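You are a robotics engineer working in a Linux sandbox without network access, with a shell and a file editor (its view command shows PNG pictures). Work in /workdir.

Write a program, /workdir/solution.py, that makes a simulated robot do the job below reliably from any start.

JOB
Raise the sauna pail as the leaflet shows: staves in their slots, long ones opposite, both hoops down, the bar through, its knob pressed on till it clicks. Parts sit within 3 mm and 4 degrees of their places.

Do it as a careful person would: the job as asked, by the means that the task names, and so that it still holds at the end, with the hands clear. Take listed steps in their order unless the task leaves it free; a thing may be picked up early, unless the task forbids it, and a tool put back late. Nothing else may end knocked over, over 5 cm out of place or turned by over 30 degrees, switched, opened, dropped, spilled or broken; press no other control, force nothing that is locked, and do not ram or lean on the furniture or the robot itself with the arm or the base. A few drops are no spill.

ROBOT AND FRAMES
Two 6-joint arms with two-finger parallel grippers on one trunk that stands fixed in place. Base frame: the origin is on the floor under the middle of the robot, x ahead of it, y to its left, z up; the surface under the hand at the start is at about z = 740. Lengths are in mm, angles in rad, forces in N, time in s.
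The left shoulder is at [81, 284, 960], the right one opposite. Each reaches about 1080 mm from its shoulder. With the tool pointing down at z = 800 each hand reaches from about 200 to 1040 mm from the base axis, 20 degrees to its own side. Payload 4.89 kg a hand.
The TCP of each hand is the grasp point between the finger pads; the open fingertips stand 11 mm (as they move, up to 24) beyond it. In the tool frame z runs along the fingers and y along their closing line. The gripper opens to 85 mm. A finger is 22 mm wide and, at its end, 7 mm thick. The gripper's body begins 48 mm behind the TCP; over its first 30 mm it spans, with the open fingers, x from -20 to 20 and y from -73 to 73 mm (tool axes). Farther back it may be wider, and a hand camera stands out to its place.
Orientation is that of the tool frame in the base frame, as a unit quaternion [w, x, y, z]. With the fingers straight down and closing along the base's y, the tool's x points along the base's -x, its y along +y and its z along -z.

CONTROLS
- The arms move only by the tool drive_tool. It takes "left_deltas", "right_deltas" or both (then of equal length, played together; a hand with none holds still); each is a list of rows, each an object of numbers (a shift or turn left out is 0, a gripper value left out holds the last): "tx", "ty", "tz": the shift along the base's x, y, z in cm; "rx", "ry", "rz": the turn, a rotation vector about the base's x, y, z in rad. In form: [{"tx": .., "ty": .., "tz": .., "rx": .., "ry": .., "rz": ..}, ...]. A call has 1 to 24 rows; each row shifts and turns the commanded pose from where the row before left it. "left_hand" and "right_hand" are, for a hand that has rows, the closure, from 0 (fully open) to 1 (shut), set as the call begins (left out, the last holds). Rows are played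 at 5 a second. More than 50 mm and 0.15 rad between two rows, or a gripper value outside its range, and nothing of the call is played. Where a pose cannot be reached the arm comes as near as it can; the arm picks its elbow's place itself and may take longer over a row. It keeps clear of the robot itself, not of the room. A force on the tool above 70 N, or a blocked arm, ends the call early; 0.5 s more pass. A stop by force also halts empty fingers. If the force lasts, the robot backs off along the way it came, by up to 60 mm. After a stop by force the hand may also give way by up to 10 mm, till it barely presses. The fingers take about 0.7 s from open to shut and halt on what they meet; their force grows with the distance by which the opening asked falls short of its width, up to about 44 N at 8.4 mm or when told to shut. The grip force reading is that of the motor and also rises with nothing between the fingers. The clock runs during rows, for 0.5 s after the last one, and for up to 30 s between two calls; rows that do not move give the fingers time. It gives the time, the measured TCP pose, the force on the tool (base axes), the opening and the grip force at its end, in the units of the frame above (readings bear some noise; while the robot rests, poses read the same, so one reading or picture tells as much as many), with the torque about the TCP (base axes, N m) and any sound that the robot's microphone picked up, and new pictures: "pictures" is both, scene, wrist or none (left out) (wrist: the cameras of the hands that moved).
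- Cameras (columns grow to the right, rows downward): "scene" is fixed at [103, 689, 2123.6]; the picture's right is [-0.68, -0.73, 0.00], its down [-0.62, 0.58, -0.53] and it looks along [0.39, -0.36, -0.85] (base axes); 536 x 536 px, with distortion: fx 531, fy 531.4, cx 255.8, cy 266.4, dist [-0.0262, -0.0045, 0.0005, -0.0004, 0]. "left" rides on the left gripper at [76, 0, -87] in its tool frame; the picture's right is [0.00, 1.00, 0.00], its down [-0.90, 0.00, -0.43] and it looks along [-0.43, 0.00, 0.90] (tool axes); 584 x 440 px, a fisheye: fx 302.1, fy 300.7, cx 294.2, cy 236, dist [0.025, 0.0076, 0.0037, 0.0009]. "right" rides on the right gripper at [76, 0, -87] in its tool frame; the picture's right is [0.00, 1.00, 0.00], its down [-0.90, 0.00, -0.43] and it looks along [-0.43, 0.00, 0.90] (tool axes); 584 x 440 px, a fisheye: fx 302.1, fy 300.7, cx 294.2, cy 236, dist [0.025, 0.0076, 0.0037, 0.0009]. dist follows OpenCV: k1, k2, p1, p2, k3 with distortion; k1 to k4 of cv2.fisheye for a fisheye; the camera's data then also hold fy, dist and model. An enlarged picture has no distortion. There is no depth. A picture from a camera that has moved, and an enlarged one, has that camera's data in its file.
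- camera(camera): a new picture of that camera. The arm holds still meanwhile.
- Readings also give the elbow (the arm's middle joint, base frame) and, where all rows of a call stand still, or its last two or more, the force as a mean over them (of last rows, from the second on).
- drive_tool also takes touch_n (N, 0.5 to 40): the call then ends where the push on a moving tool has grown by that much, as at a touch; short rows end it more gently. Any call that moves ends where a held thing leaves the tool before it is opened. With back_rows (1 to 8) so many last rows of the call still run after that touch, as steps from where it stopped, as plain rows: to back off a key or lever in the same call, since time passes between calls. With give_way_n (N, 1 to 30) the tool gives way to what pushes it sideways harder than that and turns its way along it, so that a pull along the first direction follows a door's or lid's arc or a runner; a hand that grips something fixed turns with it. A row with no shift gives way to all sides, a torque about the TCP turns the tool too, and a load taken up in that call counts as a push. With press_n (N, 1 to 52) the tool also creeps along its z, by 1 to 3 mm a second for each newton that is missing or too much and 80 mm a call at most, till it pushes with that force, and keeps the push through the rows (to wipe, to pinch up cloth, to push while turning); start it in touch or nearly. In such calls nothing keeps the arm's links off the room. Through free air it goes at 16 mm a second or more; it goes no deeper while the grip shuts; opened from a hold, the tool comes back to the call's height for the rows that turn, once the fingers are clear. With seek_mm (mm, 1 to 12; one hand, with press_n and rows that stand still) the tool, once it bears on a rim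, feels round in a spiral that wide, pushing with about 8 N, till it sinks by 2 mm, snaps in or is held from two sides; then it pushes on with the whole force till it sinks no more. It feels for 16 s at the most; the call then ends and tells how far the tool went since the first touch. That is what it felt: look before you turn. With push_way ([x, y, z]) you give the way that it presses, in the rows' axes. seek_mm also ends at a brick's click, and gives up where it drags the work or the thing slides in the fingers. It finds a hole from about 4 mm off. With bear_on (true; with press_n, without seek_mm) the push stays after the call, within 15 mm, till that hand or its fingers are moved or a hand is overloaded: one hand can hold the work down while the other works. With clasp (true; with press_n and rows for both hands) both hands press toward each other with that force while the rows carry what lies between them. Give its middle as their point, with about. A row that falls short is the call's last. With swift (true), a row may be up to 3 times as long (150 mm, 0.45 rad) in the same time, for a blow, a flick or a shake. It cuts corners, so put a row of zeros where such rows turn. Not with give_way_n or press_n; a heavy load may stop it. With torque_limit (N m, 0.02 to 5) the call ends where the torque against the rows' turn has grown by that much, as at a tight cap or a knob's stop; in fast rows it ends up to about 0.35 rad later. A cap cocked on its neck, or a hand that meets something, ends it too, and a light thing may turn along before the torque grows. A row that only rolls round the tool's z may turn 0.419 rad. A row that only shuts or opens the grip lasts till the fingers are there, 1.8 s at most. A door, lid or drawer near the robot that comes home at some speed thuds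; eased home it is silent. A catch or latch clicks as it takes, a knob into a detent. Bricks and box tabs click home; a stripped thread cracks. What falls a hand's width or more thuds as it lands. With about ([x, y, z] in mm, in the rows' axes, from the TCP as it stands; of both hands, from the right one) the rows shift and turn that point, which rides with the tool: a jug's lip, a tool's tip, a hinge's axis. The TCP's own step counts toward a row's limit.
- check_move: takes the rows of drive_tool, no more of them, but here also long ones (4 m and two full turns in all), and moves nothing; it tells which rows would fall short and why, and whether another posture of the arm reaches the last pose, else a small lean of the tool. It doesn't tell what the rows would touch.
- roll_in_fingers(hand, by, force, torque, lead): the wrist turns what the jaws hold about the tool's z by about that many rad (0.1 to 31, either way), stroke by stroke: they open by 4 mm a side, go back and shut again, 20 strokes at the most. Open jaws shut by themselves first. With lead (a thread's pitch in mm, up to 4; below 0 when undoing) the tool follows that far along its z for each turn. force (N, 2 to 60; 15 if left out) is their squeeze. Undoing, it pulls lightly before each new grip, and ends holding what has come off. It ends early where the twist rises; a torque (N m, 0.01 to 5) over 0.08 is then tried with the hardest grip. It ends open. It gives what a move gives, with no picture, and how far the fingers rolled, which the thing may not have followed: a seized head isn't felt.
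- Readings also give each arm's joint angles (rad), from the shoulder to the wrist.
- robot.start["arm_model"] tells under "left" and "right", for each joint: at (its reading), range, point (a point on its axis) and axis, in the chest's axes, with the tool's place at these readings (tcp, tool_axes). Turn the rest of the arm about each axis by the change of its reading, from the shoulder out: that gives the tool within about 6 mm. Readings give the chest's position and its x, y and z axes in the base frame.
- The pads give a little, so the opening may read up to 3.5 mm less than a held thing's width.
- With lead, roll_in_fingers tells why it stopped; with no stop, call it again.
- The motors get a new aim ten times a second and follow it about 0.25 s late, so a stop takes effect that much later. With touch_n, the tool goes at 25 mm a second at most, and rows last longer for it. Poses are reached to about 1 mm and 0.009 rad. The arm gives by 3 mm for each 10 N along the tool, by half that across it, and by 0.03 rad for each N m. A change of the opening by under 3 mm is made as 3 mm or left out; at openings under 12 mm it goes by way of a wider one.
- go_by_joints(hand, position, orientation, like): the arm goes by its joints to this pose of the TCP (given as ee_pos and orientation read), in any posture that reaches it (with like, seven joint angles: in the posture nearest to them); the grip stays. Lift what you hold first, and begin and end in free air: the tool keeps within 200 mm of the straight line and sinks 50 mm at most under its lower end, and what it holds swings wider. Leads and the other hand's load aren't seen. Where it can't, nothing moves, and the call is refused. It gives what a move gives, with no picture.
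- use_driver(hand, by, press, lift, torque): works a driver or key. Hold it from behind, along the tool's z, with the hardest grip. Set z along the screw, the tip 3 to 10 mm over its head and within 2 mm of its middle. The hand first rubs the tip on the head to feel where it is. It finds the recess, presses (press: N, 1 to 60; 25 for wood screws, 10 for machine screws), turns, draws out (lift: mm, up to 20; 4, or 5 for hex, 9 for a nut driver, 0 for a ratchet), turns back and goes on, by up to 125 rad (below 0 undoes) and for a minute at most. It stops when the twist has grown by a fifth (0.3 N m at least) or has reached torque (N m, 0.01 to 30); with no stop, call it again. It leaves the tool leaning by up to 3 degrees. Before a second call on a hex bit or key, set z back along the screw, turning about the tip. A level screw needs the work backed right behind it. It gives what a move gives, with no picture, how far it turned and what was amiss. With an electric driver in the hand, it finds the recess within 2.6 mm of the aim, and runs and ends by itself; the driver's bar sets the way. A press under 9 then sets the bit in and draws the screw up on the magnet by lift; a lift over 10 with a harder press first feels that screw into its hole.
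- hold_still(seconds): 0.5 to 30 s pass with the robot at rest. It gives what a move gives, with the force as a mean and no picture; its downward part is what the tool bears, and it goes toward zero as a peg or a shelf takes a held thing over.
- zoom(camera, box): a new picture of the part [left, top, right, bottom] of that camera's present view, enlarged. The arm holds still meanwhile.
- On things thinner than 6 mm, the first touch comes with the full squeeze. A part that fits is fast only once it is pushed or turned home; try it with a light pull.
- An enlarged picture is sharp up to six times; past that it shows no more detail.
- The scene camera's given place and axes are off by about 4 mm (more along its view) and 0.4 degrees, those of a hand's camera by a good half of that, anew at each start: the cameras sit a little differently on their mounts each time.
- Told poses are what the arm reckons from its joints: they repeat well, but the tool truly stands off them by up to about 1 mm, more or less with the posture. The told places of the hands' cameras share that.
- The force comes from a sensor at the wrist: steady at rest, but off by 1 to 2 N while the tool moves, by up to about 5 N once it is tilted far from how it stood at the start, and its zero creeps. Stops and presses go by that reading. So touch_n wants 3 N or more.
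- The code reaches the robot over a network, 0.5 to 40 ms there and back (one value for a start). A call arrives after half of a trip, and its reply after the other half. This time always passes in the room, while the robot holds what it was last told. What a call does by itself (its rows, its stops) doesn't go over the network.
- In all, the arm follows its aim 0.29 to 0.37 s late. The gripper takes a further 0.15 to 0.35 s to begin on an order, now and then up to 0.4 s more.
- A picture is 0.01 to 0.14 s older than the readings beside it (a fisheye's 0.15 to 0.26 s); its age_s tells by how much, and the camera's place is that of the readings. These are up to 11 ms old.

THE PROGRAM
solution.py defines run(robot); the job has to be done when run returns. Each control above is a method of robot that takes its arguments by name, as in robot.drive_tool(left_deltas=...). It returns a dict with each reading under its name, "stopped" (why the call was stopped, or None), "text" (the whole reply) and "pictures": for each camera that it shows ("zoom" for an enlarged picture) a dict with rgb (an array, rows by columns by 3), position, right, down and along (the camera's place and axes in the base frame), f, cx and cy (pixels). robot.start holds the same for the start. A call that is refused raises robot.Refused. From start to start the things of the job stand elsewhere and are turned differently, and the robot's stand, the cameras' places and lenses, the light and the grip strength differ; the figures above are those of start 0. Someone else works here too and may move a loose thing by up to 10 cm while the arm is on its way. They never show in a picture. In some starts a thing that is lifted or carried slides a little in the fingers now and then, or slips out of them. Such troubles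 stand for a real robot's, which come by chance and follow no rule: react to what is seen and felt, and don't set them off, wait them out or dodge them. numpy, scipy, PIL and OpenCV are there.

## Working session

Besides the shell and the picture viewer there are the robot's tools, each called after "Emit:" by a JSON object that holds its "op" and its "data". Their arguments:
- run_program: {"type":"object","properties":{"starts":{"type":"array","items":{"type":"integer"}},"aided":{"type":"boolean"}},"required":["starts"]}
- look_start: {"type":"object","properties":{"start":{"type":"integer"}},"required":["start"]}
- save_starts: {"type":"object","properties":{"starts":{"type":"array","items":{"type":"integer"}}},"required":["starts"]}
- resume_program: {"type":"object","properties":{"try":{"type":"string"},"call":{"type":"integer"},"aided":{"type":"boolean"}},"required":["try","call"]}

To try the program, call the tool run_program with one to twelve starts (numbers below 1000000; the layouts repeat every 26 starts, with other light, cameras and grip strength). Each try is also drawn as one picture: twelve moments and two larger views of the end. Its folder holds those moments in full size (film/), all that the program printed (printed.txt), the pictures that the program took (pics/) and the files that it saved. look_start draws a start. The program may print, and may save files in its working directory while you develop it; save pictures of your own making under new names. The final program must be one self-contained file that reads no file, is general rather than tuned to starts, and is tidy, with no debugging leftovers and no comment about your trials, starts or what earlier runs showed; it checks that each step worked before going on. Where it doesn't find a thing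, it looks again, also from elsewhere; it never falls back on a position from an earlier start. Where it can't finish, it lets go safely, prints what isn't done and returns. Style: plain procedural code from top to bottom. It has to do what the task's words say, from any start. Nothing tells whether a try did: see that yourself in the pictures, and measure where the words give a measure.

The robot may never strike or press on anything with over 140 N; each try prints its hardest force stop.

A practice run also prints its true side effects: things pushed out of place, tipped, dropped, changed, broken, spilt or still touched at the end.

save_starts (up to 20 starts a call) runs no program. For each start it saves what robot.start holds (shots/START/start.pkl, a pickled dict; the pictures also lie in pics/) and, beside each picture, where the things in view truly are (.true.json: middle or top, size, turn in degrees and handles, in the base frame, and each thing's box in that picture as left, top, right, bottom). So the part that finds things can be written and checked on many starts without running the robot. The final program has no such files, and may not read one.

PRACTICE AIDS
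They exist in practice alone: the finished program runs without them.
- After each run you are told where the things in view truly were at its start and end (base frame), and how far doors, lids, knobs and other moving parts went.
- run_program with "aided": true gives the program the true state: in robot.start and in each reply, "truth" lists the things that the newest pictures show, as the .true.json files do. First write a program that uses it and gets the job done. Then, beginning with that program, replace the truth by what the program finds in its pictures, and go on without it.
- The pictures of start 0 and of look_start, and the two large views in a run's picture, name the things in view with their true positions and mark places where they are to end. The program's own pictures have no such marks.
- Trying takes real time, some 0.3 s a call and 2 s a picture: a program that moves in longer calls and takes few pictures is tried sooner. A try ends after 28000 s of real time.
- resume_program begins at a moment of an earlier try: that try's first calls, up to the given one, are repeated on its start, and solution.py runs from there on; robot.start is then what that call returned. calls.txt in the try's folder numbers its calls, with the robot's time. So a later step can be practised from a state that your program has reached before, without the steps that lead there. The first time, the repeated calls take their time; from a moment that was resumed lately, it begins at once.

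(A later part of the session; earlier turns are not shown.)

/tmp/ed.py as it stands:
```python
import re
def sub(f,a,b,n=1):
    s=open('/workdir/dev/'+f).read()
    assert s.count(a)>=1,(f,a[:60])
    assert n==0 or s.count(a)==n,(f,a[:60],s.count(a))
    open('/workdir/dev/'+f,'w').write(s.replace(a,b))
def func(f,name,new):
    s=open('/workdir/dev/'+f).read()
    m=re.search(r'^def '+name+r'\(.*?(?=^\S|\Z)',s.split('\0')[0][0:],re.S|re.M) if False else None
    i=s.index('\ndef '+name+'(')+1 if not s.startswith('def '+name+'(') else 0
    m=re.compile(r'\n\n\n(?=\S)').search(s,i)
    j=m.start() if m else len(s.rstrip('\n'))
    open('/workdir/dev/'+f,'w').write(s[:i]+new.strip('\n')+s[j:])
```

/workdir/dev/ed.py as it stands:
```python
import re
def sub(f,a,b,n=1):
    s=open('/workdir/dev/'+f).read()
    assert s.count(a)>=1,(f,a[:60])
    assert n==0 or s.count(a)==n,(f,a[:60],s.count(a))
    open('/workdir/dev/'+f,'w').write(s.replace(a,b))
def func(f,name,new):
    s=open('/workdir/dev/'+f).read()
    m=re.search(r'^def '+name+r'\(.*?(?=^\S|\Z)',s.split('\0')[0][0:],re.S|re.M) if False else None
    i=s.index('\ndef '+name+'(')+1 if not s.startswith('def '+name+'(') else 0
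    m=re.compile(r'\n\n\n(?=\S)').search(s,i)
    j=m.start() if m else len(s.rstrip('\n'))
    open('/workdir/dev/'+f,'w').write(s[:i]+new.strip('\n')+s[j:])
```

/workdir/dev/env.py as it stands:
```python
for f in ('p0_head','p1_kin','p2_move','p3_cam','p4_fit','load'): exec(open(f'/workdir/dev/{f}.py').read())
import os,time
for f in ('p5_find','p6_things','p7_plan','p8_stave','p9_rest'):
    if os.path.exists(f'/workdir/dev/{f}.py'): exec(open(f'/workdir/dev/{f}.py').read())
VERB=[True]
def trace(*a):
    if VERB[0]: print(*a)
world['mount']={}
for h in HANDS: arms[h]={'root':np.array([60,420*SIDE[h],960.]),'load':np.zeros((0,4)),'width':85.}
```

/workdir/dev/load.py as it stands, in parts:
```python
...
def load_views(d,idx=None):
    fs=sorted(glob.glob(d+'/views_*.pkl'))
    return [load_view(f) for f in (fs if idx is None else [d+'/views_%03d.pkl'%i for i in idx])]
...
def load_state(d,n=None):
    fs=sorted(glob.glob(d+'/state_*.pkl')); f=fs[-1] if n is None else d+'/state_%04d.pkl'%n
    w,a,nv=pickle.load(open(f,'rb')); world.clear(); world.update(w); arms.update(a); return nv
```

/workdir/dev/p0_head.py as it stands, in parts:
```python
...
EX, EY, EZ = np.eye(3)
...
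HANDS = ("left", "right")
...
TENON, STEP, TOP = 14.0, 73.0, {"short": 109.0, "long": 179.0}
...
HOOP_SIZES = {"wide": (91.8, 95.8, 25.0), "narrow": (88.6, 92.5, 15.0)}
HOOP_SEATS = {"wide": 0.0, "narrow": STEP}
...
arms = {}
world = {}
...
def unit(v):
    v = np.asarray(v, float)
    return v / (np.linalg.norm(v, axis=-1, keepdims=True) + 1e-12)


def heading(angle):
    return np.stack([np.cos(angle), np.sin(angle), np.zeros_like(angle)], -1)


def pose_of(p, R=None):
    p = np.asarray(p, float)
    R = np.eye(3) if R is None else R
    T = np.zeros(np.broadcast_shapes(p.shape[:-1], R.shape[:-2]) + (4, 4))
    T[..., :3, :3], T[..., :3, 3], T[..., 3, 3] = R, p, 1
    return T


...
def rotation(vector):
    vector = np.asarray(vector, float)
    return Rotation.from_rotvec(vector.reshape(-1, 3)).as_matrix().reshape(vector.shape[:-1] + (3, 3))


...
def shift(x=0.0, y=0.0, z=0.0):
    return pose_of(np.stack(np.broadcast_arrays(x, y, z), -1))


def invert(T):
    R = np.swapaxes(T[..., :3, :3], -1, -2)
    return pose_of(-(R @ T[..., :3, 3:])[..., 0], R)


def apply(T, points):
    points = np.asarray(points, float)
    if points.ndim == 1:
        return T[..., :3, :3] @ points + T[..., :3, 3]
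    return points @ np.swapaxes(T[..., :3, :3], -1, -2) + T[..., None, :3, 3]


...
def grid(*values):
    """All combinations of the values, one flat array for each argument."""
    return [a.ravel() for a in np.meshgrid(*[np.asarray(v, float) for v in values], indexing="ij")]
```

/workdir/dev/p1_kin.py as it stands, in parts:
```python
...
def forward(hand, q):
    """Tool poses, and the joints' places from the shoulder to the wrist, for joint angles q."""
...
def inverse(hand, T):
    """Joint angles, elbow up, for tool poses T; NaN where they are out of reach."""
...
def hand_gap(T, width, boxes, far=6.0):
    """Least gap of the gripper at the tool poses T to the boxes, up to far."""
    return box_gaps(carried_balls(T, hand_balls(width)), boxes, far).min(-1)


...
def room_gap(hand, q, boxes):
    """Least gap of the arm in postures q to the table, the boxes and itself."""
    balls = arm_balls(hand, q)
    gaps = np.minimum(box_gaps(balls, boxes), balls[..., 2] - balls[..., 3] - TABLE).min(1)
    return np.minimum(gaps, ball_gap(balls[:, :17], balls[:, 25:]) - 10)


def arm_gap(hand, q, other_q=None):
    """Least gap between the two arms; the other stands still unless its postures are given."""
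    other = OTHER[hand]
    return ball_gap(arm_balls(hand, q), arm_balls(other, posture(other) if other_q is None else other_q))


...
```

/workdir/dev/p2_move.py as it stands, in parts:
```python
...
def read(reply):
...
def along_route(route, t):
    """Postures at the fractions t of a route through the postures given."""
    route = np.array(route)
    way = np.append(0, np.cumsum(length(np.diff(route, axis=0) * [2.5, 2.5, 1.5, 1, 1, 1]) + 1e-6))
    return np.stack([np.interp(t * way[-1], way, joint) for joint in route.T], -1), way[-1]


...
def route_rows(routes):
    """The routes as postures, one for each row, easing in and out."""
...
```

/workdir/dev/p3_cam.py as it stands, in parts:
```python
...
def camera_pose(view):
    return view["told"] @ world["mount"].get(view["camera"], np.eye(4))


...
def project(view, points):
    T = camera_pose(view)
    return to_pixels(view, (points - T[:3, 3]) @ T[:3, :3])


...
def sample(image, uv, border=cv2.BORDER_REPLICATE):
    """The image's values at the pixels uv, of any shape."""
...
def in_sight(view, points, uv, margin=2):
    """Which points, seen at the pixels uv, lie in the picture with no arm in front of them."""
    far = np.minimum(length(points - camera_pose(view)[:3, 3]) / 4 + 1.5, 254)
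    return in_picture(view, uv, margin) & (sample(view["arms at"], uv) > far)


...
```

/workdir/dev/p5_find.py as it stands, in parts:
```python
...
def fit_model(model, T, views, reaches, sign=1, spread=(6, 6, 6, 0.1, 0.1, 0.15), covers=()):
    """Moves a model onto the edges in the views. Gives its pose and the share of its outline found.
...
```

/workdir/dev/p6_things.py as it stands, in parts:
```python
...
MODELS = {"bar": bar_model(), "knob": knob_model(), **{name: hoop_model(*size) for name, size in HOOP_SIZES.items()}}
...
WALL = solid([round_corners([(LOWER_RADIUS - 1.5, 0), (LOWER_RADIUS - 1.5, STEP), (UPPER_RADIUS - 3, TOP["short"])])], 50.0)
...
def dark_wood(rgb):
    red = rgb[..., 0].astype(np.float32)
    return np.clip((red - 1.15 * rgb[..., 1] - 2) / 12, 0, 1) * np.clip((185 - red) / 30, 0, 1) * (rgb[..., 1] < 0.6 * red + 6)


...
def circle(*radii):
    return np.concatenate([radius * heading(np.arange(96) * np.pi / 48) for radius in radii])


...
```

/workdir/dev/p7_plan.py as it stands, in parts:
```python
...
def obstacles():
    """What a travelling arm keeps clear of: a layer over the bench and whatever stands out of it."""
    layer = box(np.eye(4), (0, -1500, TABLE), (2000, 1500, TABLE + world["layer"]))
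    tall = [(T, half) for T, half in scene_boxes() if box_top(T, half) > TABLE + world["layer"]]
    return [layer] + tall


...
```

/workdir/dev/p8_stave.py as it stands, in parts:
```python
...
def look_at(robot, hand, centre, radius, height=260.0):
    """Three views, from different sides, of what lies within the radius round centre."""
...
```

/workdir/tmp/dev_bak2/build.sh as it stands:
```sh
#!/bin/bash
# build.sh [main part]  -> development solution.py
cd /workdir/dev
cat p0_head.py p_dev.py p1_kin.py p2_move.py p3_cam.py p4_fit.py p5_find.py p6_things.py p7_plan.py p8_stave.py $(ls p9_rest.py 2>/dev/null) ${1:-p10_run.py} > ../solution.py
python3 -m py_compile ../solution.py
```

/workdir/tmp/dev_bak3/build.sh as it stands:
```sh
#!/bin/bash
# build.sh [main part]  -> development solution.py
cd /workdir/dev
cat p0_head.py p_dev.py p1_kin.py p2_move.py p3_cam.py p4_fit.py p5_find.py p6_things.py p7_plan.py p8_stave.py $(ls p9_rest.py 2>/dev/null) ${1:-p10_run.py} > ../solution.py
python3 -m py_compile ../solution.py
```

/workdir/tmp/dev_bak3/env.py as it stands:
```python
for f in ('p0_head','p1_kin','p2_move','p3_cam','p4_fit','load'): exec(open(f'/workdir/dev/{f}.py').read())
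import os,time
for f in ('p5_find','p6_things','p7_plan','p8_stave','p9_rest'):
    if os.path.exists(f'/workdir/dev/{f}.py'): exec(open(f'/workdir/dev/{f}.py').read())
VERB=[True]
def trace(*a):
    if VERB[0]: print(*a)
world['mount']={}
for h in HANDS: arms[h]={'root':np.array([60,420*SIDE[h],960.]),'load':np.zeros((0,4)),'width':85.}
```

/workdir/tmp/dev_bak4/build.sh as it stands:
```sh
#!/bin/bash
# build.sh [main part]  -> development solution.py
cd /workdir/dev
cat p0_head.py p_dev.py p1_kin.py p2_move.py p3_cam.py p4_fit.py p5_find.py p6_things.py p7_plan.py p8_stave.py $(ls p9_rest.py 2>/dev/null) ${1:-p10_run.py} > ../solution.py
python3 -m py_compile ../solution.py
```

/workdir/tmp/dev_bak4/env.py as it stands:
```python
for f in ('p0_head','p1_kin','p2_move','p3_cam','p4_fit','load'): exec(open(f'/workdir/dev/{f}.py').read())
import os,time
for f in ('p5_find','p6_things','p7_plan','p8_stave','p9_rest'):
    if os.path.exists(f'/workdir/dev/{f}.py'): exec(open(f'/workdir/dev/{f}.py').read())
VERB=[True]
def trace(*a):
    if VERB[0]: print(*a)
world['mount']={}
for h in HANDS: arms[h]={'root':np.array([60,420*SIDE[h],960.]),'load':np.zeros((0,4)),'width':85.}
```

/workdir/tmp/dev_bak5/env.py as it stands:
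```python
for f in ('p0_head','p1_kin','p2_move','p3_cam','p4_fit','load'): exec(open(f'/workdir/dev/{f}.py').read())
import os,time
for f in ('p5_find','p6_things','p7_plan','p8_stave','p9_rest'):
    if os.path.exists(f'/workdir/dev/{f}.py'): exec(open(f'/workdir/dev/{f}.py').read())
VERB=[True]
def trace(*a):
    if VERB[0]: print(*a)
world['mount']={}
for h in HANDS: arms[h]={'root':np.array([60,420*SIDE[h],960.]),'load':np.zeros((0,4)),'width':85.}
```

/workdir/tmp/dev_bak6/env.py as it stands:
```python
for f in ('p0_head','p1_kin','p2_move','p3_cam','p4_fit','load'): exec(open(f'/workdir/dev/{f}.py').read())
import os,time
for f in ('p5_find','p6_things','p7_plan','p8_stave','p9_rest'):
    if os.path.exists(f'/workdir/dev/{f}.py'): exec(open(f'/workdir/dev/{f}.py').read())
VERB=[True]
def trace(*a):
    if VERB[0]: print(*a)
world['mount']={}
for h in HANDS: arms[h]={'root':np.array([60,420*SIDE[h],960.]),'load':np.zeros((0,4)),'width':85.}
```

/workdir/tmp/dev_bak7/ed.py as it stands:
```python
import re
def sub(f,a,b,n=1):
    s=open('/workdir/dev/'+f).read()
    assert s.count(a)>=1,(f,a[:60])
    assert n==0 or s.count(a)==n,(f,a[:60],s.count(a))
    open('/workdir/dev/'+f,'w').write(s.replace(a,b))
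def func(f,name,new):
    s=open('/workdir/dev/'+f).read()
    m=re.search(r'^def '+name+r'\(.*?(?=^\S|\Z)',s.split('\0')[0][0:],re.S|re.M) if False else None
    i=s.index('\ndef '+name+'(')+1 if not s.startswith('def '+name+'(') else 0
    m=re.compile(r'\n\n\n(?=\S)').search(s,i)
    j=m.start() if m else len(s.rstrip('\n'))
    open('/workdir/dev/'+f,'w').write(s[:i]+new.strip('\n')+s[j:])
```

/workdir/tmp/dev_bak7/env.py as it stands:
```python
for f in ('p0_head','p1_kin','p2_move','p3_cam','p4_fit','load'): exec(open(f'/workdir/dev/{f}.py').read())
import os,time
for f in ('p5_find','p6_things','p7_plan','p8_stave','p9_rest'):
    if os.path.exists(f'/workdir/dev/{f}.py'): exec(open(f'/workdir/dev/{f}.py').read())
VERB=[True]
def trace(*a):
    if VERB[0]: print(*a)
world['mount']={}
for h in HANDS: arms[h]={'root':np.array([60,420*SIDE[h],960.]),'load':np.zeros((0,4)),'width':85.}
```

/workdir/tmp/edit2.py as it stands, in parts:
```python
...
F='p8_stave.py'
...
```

View /workdir/tmp/v.png

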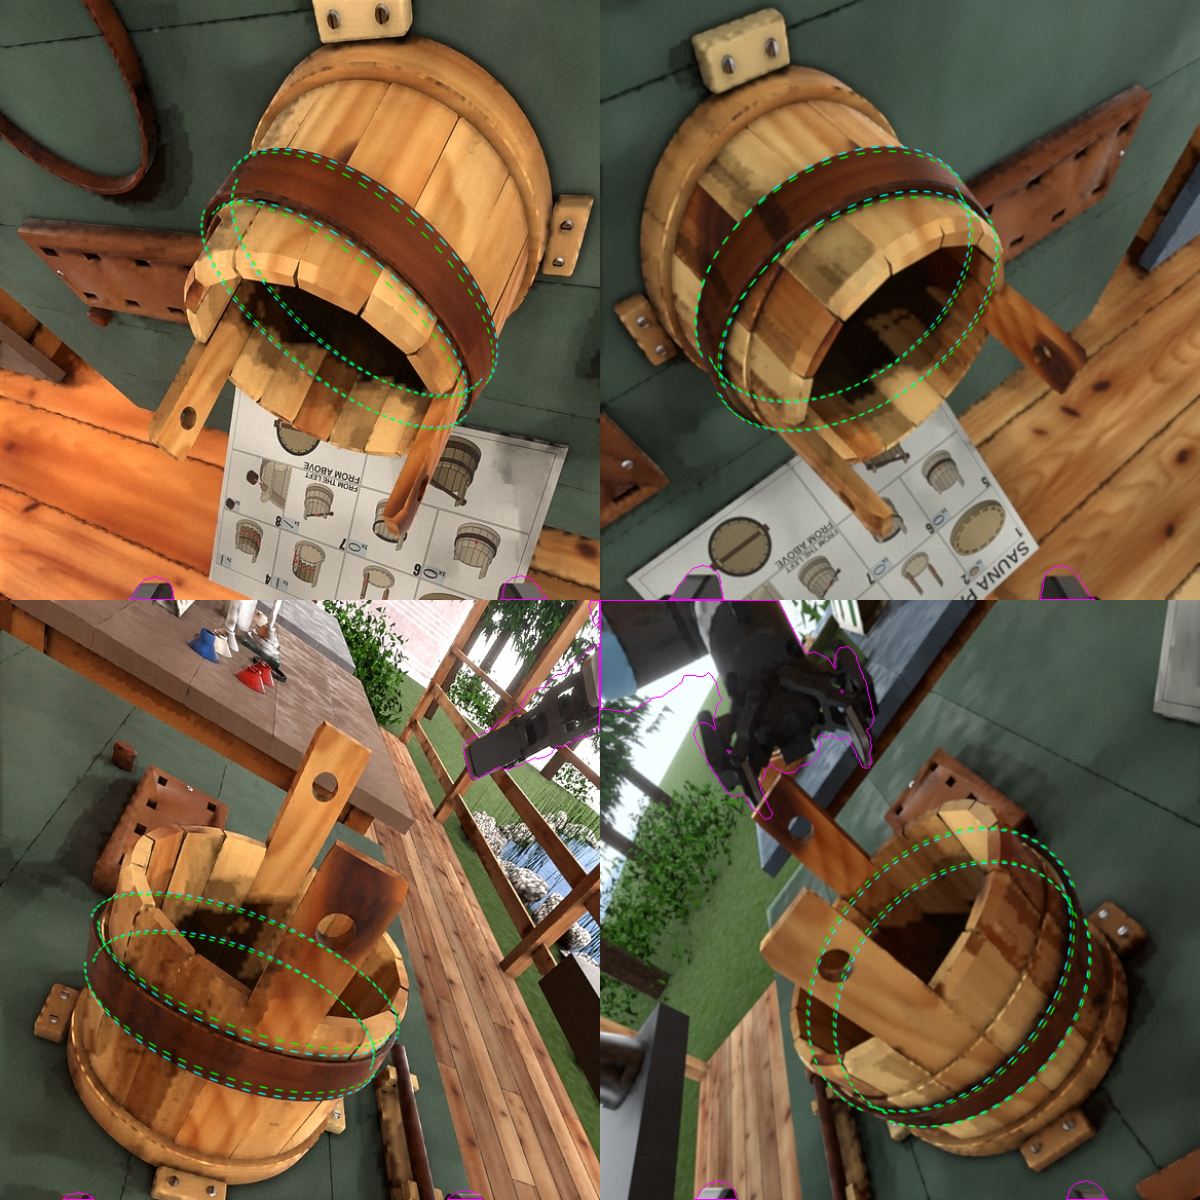

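```bash
cd /workdir; cat > tmp/th2.py <<'EOF'
exec(open('/workdir/dev/env.py').read())
import re
def band(name,T,views):
    _, outer, height = HOOP_SIZES[name]; out=[]
    for view in views:
        ring = circle(outer)
        ring = ring[(unit(camera_pose(view)[:3, 3] - apply(T,ring)) * unit(ring)).sum(1) > 0.3]
        P=apply(T,np.concatenate([ring+h*height*EZ for h in (.25,.75)])); uv=project(view,P); ok=in_sight(view,P,uv)
        out.append(dark_wood(sample(view['rgb'],uv))[ok])
    return np.concatenate(out).mean()
def fits_of(name,views):
    _, outer, height = HOOP_SIZES[name]
    z, tilt, way = grid(np.arange(HOOP_SEATS[name], TOP["long"], 3), np.radians(np.arange(0, 19, 2.5)), np.arange(20) * np.pi / 10)
    poses, darkness = pose_of(z[:, None] * EZ, rotation(tilt[:, None] * heading(way))), 0
    for view in views:
        ring, light = circle(outer)[::3], np.log(view["rgb"][..., 1] + np.float32(15))
        ring = ring[(unit(camera_pose(view)[:3, 3] - ring) * unit(ring)).sum(1) > 0.3]
        for level, weight in ((0.2 * height, -1), (0.8 * height, -1), (-4, 1), (height + 7, 1)):
            darkness = darkness + weight * sample(light, project(view, apply(poses, ring + level * EZ))).mean(1)
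    starts = [shift(z=HOOP_SEATS[name])] + [poses[k[darkness[k].argmax()]] for k in np.array_split(np.arange(len(z)), 10)]
    return [fit_model(MODELS[name], T, views, (5,4, 2.5, 1.5, 1.0), 0, (3, 3, 3, 0.05, 0.05, 0.001), [(WALL, np.eye(4))]) for T in starts]
for d in sys.argv[1:]:
    fs=sorted(glob.glob(d+'/state_*'))
    L=[m for l in open(d+'/log.txt') for m in [re.search(r'\] hoop (\w+) views (\d+)',l)] if m][:4]
    if not L: continue
    load_state(d)
    for m in L[:2] if len(L)==4 else L:
        name,n=m.group(1),int(m.group(2)); V=load_views(d,range(n,n+4))
        for v in V: v['told']=invert(world['bases'][v['camera']])@v['told']
        t=time.time(); F=[(g,band(name,T,V),T[2,3]) for T,g in fits_of(name,V)]; t=time.time()-t
        F.sort(key=lambda f:-f[0]); b=F[0]; o=[f for f in F if abs(f[2]-b[2])>8]
        s=''
        if name=='wide':
            T,g=fit_model(MODELS['narrow'], shift(z=73), V, (5,4, 2.5, 1.5, 1.0), 0, (3, 3, 3, 0.05, 0.05, 0.001), [(WALL, np.eye(4))]); s='absent narrow %.2f %.2f'%(g,band('narrow',T,V))
        print(d[-11:],name[0],'best %.2f %.2f %.0f'%b,'| others',' '.join('%.2f/%.2f/%.0f'%f for f in o[:2]),'maxband %.2f/%.2f/%.0f'%max(o,key=lambda f:f[1]),s,flush=True)
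EOF
(python3 tmp/th2.py runs/025_start* > tmp/h1.txt & python3 tmp/th2.py runs/024_start* runs/020_start4[0-5] > tmp/h2.txt; wait); cat tmp/h1.txt tmp/h2.txt
```

```text
025_start62 w best 0.53 0.99 -1 | others 0.33/0.21/171 0.32/0.17/50 maxband 0.27/0.83/17 absent narrow 0.32 0.26
025_start62 n best 0.57 0.99 73 | others 0.33/0.78/85 0.33/0.43/130 maxband 0.33/0.78/85 
025_start63 w best 0.58 1.00 -0 | others 0.36/0.29/174 0.34/0.53/125 maxband 0.29/0.89/15 absent narrow 0.32 0.47
025_start63 n best 0.58 0.99 73 | others 0.37/0.85/82 0.34/0.38/169 maxband 0.37/0.85/82 
025_start64 w best 0.59 1.00 47 | others 0.42/0.46/-0 0.38/0.50/126 maxband 0.29/0.77/33 absent narrow 0.33 0.70
025_start64 w best 0.58 1.00 47 | others 0.39/0.49/-1 0.38/0.20/177 maxband 0.28/0.79/32 absent narrow 0.29 0.72
025_start65 w best 0.59 1.00 0 | others 0.43/0.24/177 0.41/0.56/123 maxband 0.35/0.85/16 absent narrow 0.35 0.39
025_start65 n best 0.64 0.99 73 | others 0.41/0.55/130 0.40/0.53/148 maxband 0.39/0.91/84 
025_start66 w best 0.60 1.00 0 | others 0.37/0.16/171 0.33/0.45/126 maxband 0.30/0.63/16 absent narrow 0.32 0.23
025_start66 n best 0.57 0.99 73 | others 0.38/0.19/175 0.35/0.39/142 maxband 0.35/0.82/84 
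025_start67 w best 0.61 1.00 -1 | others 0.42/0.28/175 0.40/0.56/126 maxband 0.34/0.88/17 absent narrow 0.36 0.53
025_start67 n best 0.59 0.99 73 | others 0.40/0.57/127 0.40/0.35/170 maxband 0.35/0.95/84 
025_start68 w best 0.57 1.00 0 | others 0.37/0.23/177 0.33/0.51/144 maxband 0.32/0.89/17 absent narrow 0.34 0.38
025_start68 n best 0.58 0.99 73 | others 0.37/0.24/175 0.37/0.58/130 maxband 0.36/0.87/85 
025_start69 w best 0.57 1.00 44 | others 0.38/0.45/-1 0.35/0.40/162 maxband 0.35/0.93/53 absent narrow 0.29 0.44
025_start69 w best 0.58 1.00 0 | others 0.36/0.52/126 0.33/0.17/171 maxband 0.30/0.78/17 absent narrow 0.32 0.34
025_start70 w best 0.58 1.00 1 | others 0.38/0.55/123 0.38/0.26/171 maxband 0.33/0.92/17 absent narrow 0.33 0.47
025_start70 n best 0.60 1.00 73 | others 0.40/0.90/83 0.38/0.38/172 maxband 0.40/0.90/83 
025_start71 w best 0.59 1.00 0 | others 0.35/0.20/172 0.34/0.51/123 maxband 0.27/0.89/17 absent narrow 0.31 0.34
025_start71 n best 0.62 0.99 73 | others 0.37/0.88/83 0.36/0.21/178 maxband 0.37/0.88/83 
025_start72 w best 0.56 0.99 44 | others 0.36/0.33/-1 0.35/0.51/123 maxband 0.23/0.82/32 absent narrow 0.30 0.79
025_start72 w best 0.61 1.00 -0 | others 0.36/0.27/177 0.33/0.76/16 maxband 0.33/0.76/16 absent narrow 0.34 0.30
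025_start73 w best 0.57 1.00 -1 | others 0.34/0.45/123 0.33/0.40/147 maxband 0.29/0.89/17 absent narrow 0.31 0.38
025_start73 n best 0.61 0.99 73 | others 0.39/0.88/82 0.38/0.27/178 maxband 0.39/0.88/82 
024_start51 w best 0.60 1.00 37 | others 0.36/0.27/174 0.34/0.96/53 maxband 0.34/0.96/53 absent narrow 0.28 0.58
024_start51 w best 0.61 1.00 -0 | others 0.33/0.50/123 0.32/0.51/126 maxband 0.28/0.91/17 absent narrow 0.30 0.39
024_start53 w best 0.57 1.00 -0 | others 0.31/0.53/125 0.31/0.51/123 maxband 0.30/0.87/16 absent narrow 0.31 0.31
024_start53 n best 0.59 0.99 73 | others 0.36/0.23/175 0.32/0.50/127 maxband 0.32/0.86/84 
024_start55 w best 0.58 1.00 0 | others 0.33/0.24/173 0.33/0.53/147 maxband 0.30/0.90/18 absent narrow 0.35 0.38
024_start55 n best 0.63 0.97 73 | others 0.39/0.22/178 0.36/0.88/83 maxband 0.36/0.88/83 
024_start56 w best 0.59 0.99 -1 | others 0.35/0.12/176 0.33/0.36/123 maxband 0.30/0.75/16 absent narrow 0.32 0.28
024_start56 n best 0.57 0.97 72 | others 0.34/0.19/175 0.34/0.21/160 maxband 0.28/0.52/89 
024_start57 w best 0.56 0.99 -0 | others 0.36/0.15/174 0.33/0.38/143 maxband 0.33/0.78/17 absent narrow 0.34 0.18
024_start57 n best 0.61 0.99 73 | others 0.38/0.74/83 0.34/0.41/129 maxband 0.38/0.74/83 
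024_start58 w best 0.59 1.00 0 | others 0.38/0.60/120 0.35/0.50/148 maxband 0.31/0.85/16 absent narrow 0.34 0.36
024_start58 n best 0.61 0.98 73 | others 0.39/0.22/175 0.39/0.59/130 maxband 0.37/0.93/84 
024_start60 w best 0.57 1.00 1 | others 0.40/0.26/177 0.36/0.56/126 maxband 0.32/0.91/16 absent narrow 0.35 0.46
024_start60 n best 0.63 1.00 73 | others 0.39/0.33/178 0.36/0.56/136 maxband 0.31/0.63/93 
024_start61 w best 0.59 1.00 -1 | others 0.35/0.15/177 0.34/0.55/126 maxband 0.27/0.87/19 absent narrow 0.33 0.39
024_start61 n best 0.61 0.99 73 | others 0.37/0.89/84 0.35/0.49/148 maxband 0.37/0.89/84 
020_start40 w best 0.55 1.00 -1 | others 0.36/0.22/174 0.32/0.55/126 maxband 0.27/0.91/19 absent narrow 0.33 0.44
020_start40 n best 0.58 1.00 72 | others 0.35/0.34/172 0.34/0.91/83 maxband 0.34/0.91/83 
020_start41 w best 0.59 1.00 -0 | others 0.38/0.33/174 0.35/0.58/126 maxband 0.32/0.95/16 absent narrow 0.33 0.67
020_start41 n best 0.58 1.00 73 | others 0.37/0.53/142 0.37/0.40/163 maxband 0.30/0.67/92 
020_start42 w best 0.62 1.00 -0 | others 0.39/0.24/174 0.37/0.51/144 maxband 0.31/0.92/18 absent narrow 0.35 0.44
020_start42 n best 0.60 1.00 73 | others 0.41/0.33/178 0.37/0.89/84 maxband 0.37/0.89/84 
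020_start44 w best 0.54 1.00 -1 | others 0.39/0.16/178 0.33/0.46/125 maxband 0.29/0.84/15 absent narrow 0.31 0.39
020_start44 n best 0.58 1.00 73 | others 0.34/0.28/175 0.32/0.28/163 maxband 0.26/0.57/91 
020_start45 w best 0.63 1.00 -1 | others 0.41/0.48/123 0.40/0.27/174 maxband 0.35/0.84/16 absent narrow 0.35 0.42
020_start45 n best 0.62 1.00 73 | others 0.39/0.40/144 0.38/0.24/172 maxband 0.38/0.88/83 
```

```bash
cd /workdir; python3 - <<'EOF'
import sys; sys.path.insert(0,'/workdir/dev')
from ed import *
func('p9_rest.py','spot_hoop','''
def spot_hoop(name, views):
    """Grade and pose, in the pail's frame, of the hoop as it hangs round the staves."""
    _, outer, height = HOOP_SIZES[name]
    z, tilt, way = grid(np.arange(HOOP_SEATS[name], TOP["long"], 3), 0.044 * np.arange(8), np.arange(20) * np.pi / 10)
    poses, ring, fits = pose_of(z[:, None] * EZ, rotation(tilt[:, None] * heading(way))), circle(outer)[::3], []
    fronts = [ring[(unit(camera_pose(view)[:3, 3] - ring) * unit(ring)).sum(1) > 0.3] for view in views]

    def band(feature, T, level):
        return np.mean([sample(feature(view["rgb"]), project(view, apply(T, front + level * EZ))).mean(-1)
                        for view, front in zip(views, fronts)], 0)

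    darkness = sum(weight * band(lambda rgb: np.log(rgb[..., 1] + np.float32(15)), poses, level)
                   for level, weight in ((0.2 * height, -1), (0.8 * height, -1), (-4, 1), (height + 7, 1)))
    starts = [poses[k[darkness[k].argmax()]] for k in np.array_split(np.arange(len(z)), 10)]
    for start in [shift(z=HOOP_SEATS[name])] + starts:
        T, grade = fit_model(MODELS[name], start, views, (5, 4, 2.5, 1.5, 1.0), 0,
                             (3, 3, 3, 0.05, 0.05, 0.001), [(WALL, np.eye(4))])
        fits.append((grade * (0.55 + 0.5 * band(dark_wood, T, height / 2)), T))
    trace("hoop", name, "views", views[0].get("n"), [(round(float(g), 2), round(float(T[2, 3]))) for g, T in fits], max(fits, key=lambda f: f[0])[1][:3, 2:].T.ravel())  #DEV
    return max(fits, key=lambda fit: fit[0])
''')
EOF
cat > tmp/th3.py <<'EOF'
exec(open('/workdir/dev/env.py').read())
import re
for d in sys.argv[1:]:
    L=[m for l in open(d+'/log.txt') for m in [re.search(r'\] hoop (\w+) views (\d+)',l)] if m][:3]
    if not L: continue
    load_state(d)
    for m in L:
        name,n=m.group(1),int(m.group(2)); V=load_views(d,range(n,n+4))
        for v in V: v['told']=invert(world['bases'][v['camera']])@v['told']
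        t=time.time(); spot_hoop(name,V)
print(time.time()-t)
EOF
python3 tmp/th3.py runs/025_start6[459] | cut -c1-200; grep -n -B12 -A6 "limit at" runs/025_start70/log.txt | cut -c1-420
```

```text
hoop wide views 223 [(0.32, 0), (0.24, 12), (0.27, 33), (0.62, 47), (0.53, 48), (0.23, 86), (0.21, 92), (0.29, 124), (0.32, 126), (0.27, 144), (0.22, 176)] [ 0.08 -0.2   0.98 -0.21  0.27 46.86]
hoop wide views 392 [(0.31, -1), (0.27, 13), (0.25, 33), (0.61, 47), (0.38, 53), (0.23, 86), (0.22, 91), (0.27, 124), (0.31, 126), (0.31, 144), (0.24, 177)] [ 0.08 -0.2   0.98 -0.46  0.02 46.77]
hoop wide views 540 [(0.31, 0), (0.19, 14), (0.25, 32), (0.62, 47), (0.38, 53), (0.22, 86), (0.25, 105), (0.25, 124), (0.27, 126), (0.28, 144), (0.2, 175)] [ 0.08 -0.2   0.98  0.02  0.46 46.83]
hoop wide views 226 [(0.62, 0), (0.48, 0), (0.32, 16), (0.24, 35), (0.21, 59), (0.25, 87), (0.27, 105), (0.37, 123), (0.34, 126), (0.32, 143), (0.3, 177)] [-0.01  0.02  1.   -0.24 -1.53  0.03]
hoop narrow views 236 [(0.67, 73), (0.67, 73), (0.4, 84), (0.29, 94), (0.3, 115), (0.33, 121), (0.35, 130), (0.32, 139), (0.33, 148), (0.33, 163), (0.28, 177)] [ 0.   -0.    1.   -1.29 -0.09 72.9 ]
hoop wide views 280 [(0.67, 0), (0.51, 0), (0.31, 17), (0.22, 48), (0.33, 69), (0.33, 74), (0.36, 95), (0.35, 120), (0.36, 125), (0.34, 144), (0.26, 171)] [-0.    0.    1.    0.03 -0.28 -0.47]
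hoop wide views 235 [(0.28, -1), (0.25, 8), (0.25, 18), (0.61, 44), (0.36, 53), (0.24, 71), (0.24, 98), (0.27, 123), (0.26, 129), (0.25, 147), (0.26, 162)] [-0.14  0.14  0.98  0.49 -0.24 44.32]
hoop wide views 239 [(0.61, 0), (0.58, 0), (0.27, 17), (0.19, 38), (0.17, 69), (0.21, 87), (0.21, 96), (0.27, 123), (0.3, 126), (0.27, 144), (0.21, 171)] [ 0.01 -0.    1.   -0.09 -0.33  0.5 ]
hoop narrow views 249 [(0.65, 73), (0.65, 73), (0.34, 84), (0.21, 102), (0.22, 114), (0.26, 121), (0.26, 127), (0.27, 136), (0.28, 148), (0.26, 157), (0.23, 172)] [-0.    0.    1.    0.37  0.24 73.46]
0.4716970920562744
87-[ 321.5| 619|  76] look left [857.52  24.88] views 74 left 14 [('s', 855.0, 30.0, 753.0, 0.81), ('s', 856.0, -99.0, 747.0, 0.82), ('s', 812.0, 181.0, 769.0, 0.8), ('s', 860.0, -32.0, 747.0, 0.74)]
88-[ 321.5| 620|  77] pick right short [811.53 181.32 769.09] 1.1 (np.float64(38.0), array([-12.,   0.]), np.float64(3.5)) 55.0
89-[ 334.2| 628|  77]    check view 77 0.87 [-0.13  0.51 -0.33]
90-[ 339.5| 631|  77]    shut 33.9 [-0.2 -0.3 -1.3]
91-[ 342.0| 633|  77] meet right [719.4  230.26 913.37] [-0.1   0.78 -0.62] [ 0.36 -0.7  -0.61] grasp [ -1.5   -1.69 105.  ] [ 0.    0.14 -0.99] 11.0
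92-[ 344.9| 638|  77] held right left views 78 short 0.89 [-0.87  0.76 -0.69] [ 0.65  0.31 -1.73] w 33.9 [0.92 0.46 0.53 0.48]
93-[ 349.8| 641|  77]    taken 10.2 [ 1.8  0.4 -1.4] [-0.3 -1.8 -4.7]
94-[ 355.1| 648|  78] held left left views 80 short 0.75 [ 0.53 -0.35 -0.17] [-0.13 -0.23  0.01] w 10.2 [1.14 0.54 0.52 0.41]
95-[ 362.7| 655|  78]       trim [ 0.14 -0.17  0.  ] [-0.2 -0.1 -0.2]
96-[ 364.3| 656|  78]    seat 3 (0.0, 0.0) lag [0. 0. 0.] at [ 0.21  0.04 -0.84] force [-0.79  1.41  4.8 ] 10.2
97-[ 368.8| 661|  78]    stands 3 views 82 0.66 [-0.33 -0.23  0.52]
98-[ 368.8| 661|  78] === slot 13 short calls 239
99:[ 374.2| 666|  79]    TEXT ['stopped in row 4 (left hand): the force on the tool passed its limit at 87 N (the readings are from after the stop); the commanded pose is now the measured one'] {'swift': True, 'left_hand': 0.0}
100-[ 374.2| 666|  79] travel cut short left [661.45  45.82 920.77] 241
101-[ 378.4| 671|  80] look left [609.77 135.3 ] views 84 left 13 [('s', 610.0, 135.0, 747.0, 0.9)]
102-[ 378.4| 672|  81] pick left short [609.75 135.24 747.48] 0.5 (np.float64(48.0), array([0., 0.]), np.float64(5.0)) 55.0
103-[ 384.7| 677|  81]    check view 86 0.93 [-0.26 -0.25 -0.33]
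104-[ 390.6| 681|  81]    shut 33.9 [-0.4 -0.1  0.2]
105-[ 393.0| 683|  81] meet left [ 719.4  -229.74  913.37] [ 0.03 -0.69 -0.73] [ 0.36  0.68 -0.64] grasp [ -1.5    1.69 105.  ] [ 0.   -0.14 -0.99] 11.0
```

```bash
cd /workdir; sed -n 236,244p runs/025_start70/calls.txt | cut -c1-300; cat > tmp/tg.py <<'EOF'
exec(open('/workdir/dev/env.py').read())
load_state('/workdir/runs/025_start70',239)
print({h:(arms[h]['pose'][:3,3],arms[h]['width']) for h in HANDS})
def follow(robot,routes,goals,widths,still):
    for h,T in goals.items():
        rows=route_rows(routes)[h]; print('follow',h,T[:3,3],T[:3,2],len(routes[h]),'rows',len(rows)-1)
        q=along_route(routes[h],np.linspace(0,1,40))[0]; w0=arms[h]['width']
        for w in (w0,85):
            arms[h]['width']=w; print(w,room_gap(h,q,obstacles()).round().astype(int))
            print('  fine',hand_gap(forward(h,q)[0],w,obstacles(),30.).round().astype(int))
        print('  rows',forward(h,rows)[0][:,:3,3].round().tolist())
        print('  arm',arm_gap(h,q).round().astype(int))
        arms[h].update(pose=T,aim=T,q=inverse(h,T)[0],width=widths.get(h,w0))
    return True
def take_view(*a): raise SystemExit
look_at(None,'left',np.array([609.77,135.3,755.]),125,260)
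EOF
python3 tmp/tg.py
```

```text
236 367.5 s drive_tool
237 368.8 s drive_tool
238 368.8 s zoom
239 368.9 s zoom
240 373.0 s drive_tool
241 374.2 s drive_tool
242 376.0 s drive_tool
243 376.1 s zoom
244 378.4 s drive_tool
{'left': (array([741.1,  75.2, 962.2]), 22.4), 'right': (array([ 619. ,    0.1, 1015.8]), 85.1)}
follow right [ 540.  -479.9 1040. ] [-0. -0. -1.] 2 rows 10
85.1 [30 30 30 30 30 30 30 30 30 30 30 30 30 30 30 30 30 30 30 30 30 30 30 30 30 30 30 30 30 30 30 30 30 30 30 30 30 30 30 30]
  fine [30 30 30 30 30 30 30 30 30 30 30 30 30 30 30 30 30 30 30 30 30 30 30 30 30 30 30 30 30 30 30 30 30 30 30 30 30 30 30 30]
85 [30 30 30 30 30 30 30 30 30 30 30 30 30 30 30 30 30 30 30 30 30 30 30 30 30 30 30 30 30 30 30 30 30 30 30 30 30 30 30 30]
  fine [30 30 30 30 30 30 30 30 30 30 30 30 30 30 30 30 30 30 30 30 30 30 30 30 30 30 30 30 30 30 30 30 30 30 30 30 30 30 30 30]
  rows [[619.0, 1.0, 1016.0], [639.0, -30.0, 1014.0], [661.0, -73.0, 1012.0], [679.0, -129.0, 1009.0], [687.0, -195.0, 1007.0], [682.0, -263.0, 1007.0], [662.0, -328.0, 1010.0], [632.0, -385.0, 1016.0], [598.0, -429.0, 1024.0], [566.0, -460.0, 1033.0], [540.0, -480.0, 1040.0]]
  arm [ 51  50  43  41  45  53  65  77  90 105 121 137 153 170 186 203 213 224 235 246 257 268 280 291 302 313 325 336 347 357 367 377 387 396 396 396 396 396 396 396]
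follow left [661.45  45.82 920.77] [-0.04  0.39 -0.92] 4 rows 2
22.4 [ 6 10 15 21 27 30 30 30 30 30 30 30 30 30 30 30 30 30 30 30 30 30 30 30 29 28 27 27 27 28 28 29 30 25 20 17 16 16 16 16]
  fine [ 8 10 15 21 27 30 30 30 30 30 30 30 30 30 30 30 30 30 30 30 30 30 30 30 29 28 27 26 26 26 27 28 30 24 21 20 20 20 18 14]
85 [30 30 30 30 30 30 30 30 30 30 30 30 30 30 30 30 30 30 30 30 30 30 30 30 30 30 30 30 30 30 30 30 30 24 16  9  3  1  1  1]
  fine [30 30 30 30 30 30 30 30 30 30 30 30 30 30 30 30 30 30 30 30 30 30 30 30 30 30 30 30 30 30 30 30 30 30 26 18 10  4  3  3]
  rows [[742.0, 75.0, 961.0], [703.0, 59.0, 999.0], [661.0, 46.0, 921.0]]
  arm [396 396 396 396 396 396 396 396 396 395 393 391 389 386 384 382 379 377 375 373 371 369 367 365 363 361 359 357 355 354 352 346 340 337 335 333 331 329 328 327]
```

```bash
cd /workdir; wc -l dev/p*.py; cat dev/build.sh
```

```text
   110 dev/p0_head.py
    56 dev/p10_run.py
   194 dev/p1_kin.py
   158 dev/p2_move.py
   116 dev/p3_cam.py
   127 dev/p4_fit.py
   397 dev/p5_find.py
   253 dev/p6_things.py
   301 dev/p7_plan.py
   653 dev/p8_stave.py
   524 dev/p9_rest.py
    16 dev/p_dev.py
    21 dev/picks.py
  2926 total
#!/bin/bash
# build.sh [extra part]  -> development solution.py
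cd /workdir/dev
cat p0_head.py p_dev.py p1_kin.py p2_move.py p3_cam.py p4_fit.py p5_find.py p6_things.py p7_plan.py p8_stave.py p9_rest.py p10_run.py $1 > ../solution.py
python3 -m py_compile ../solution.py
```

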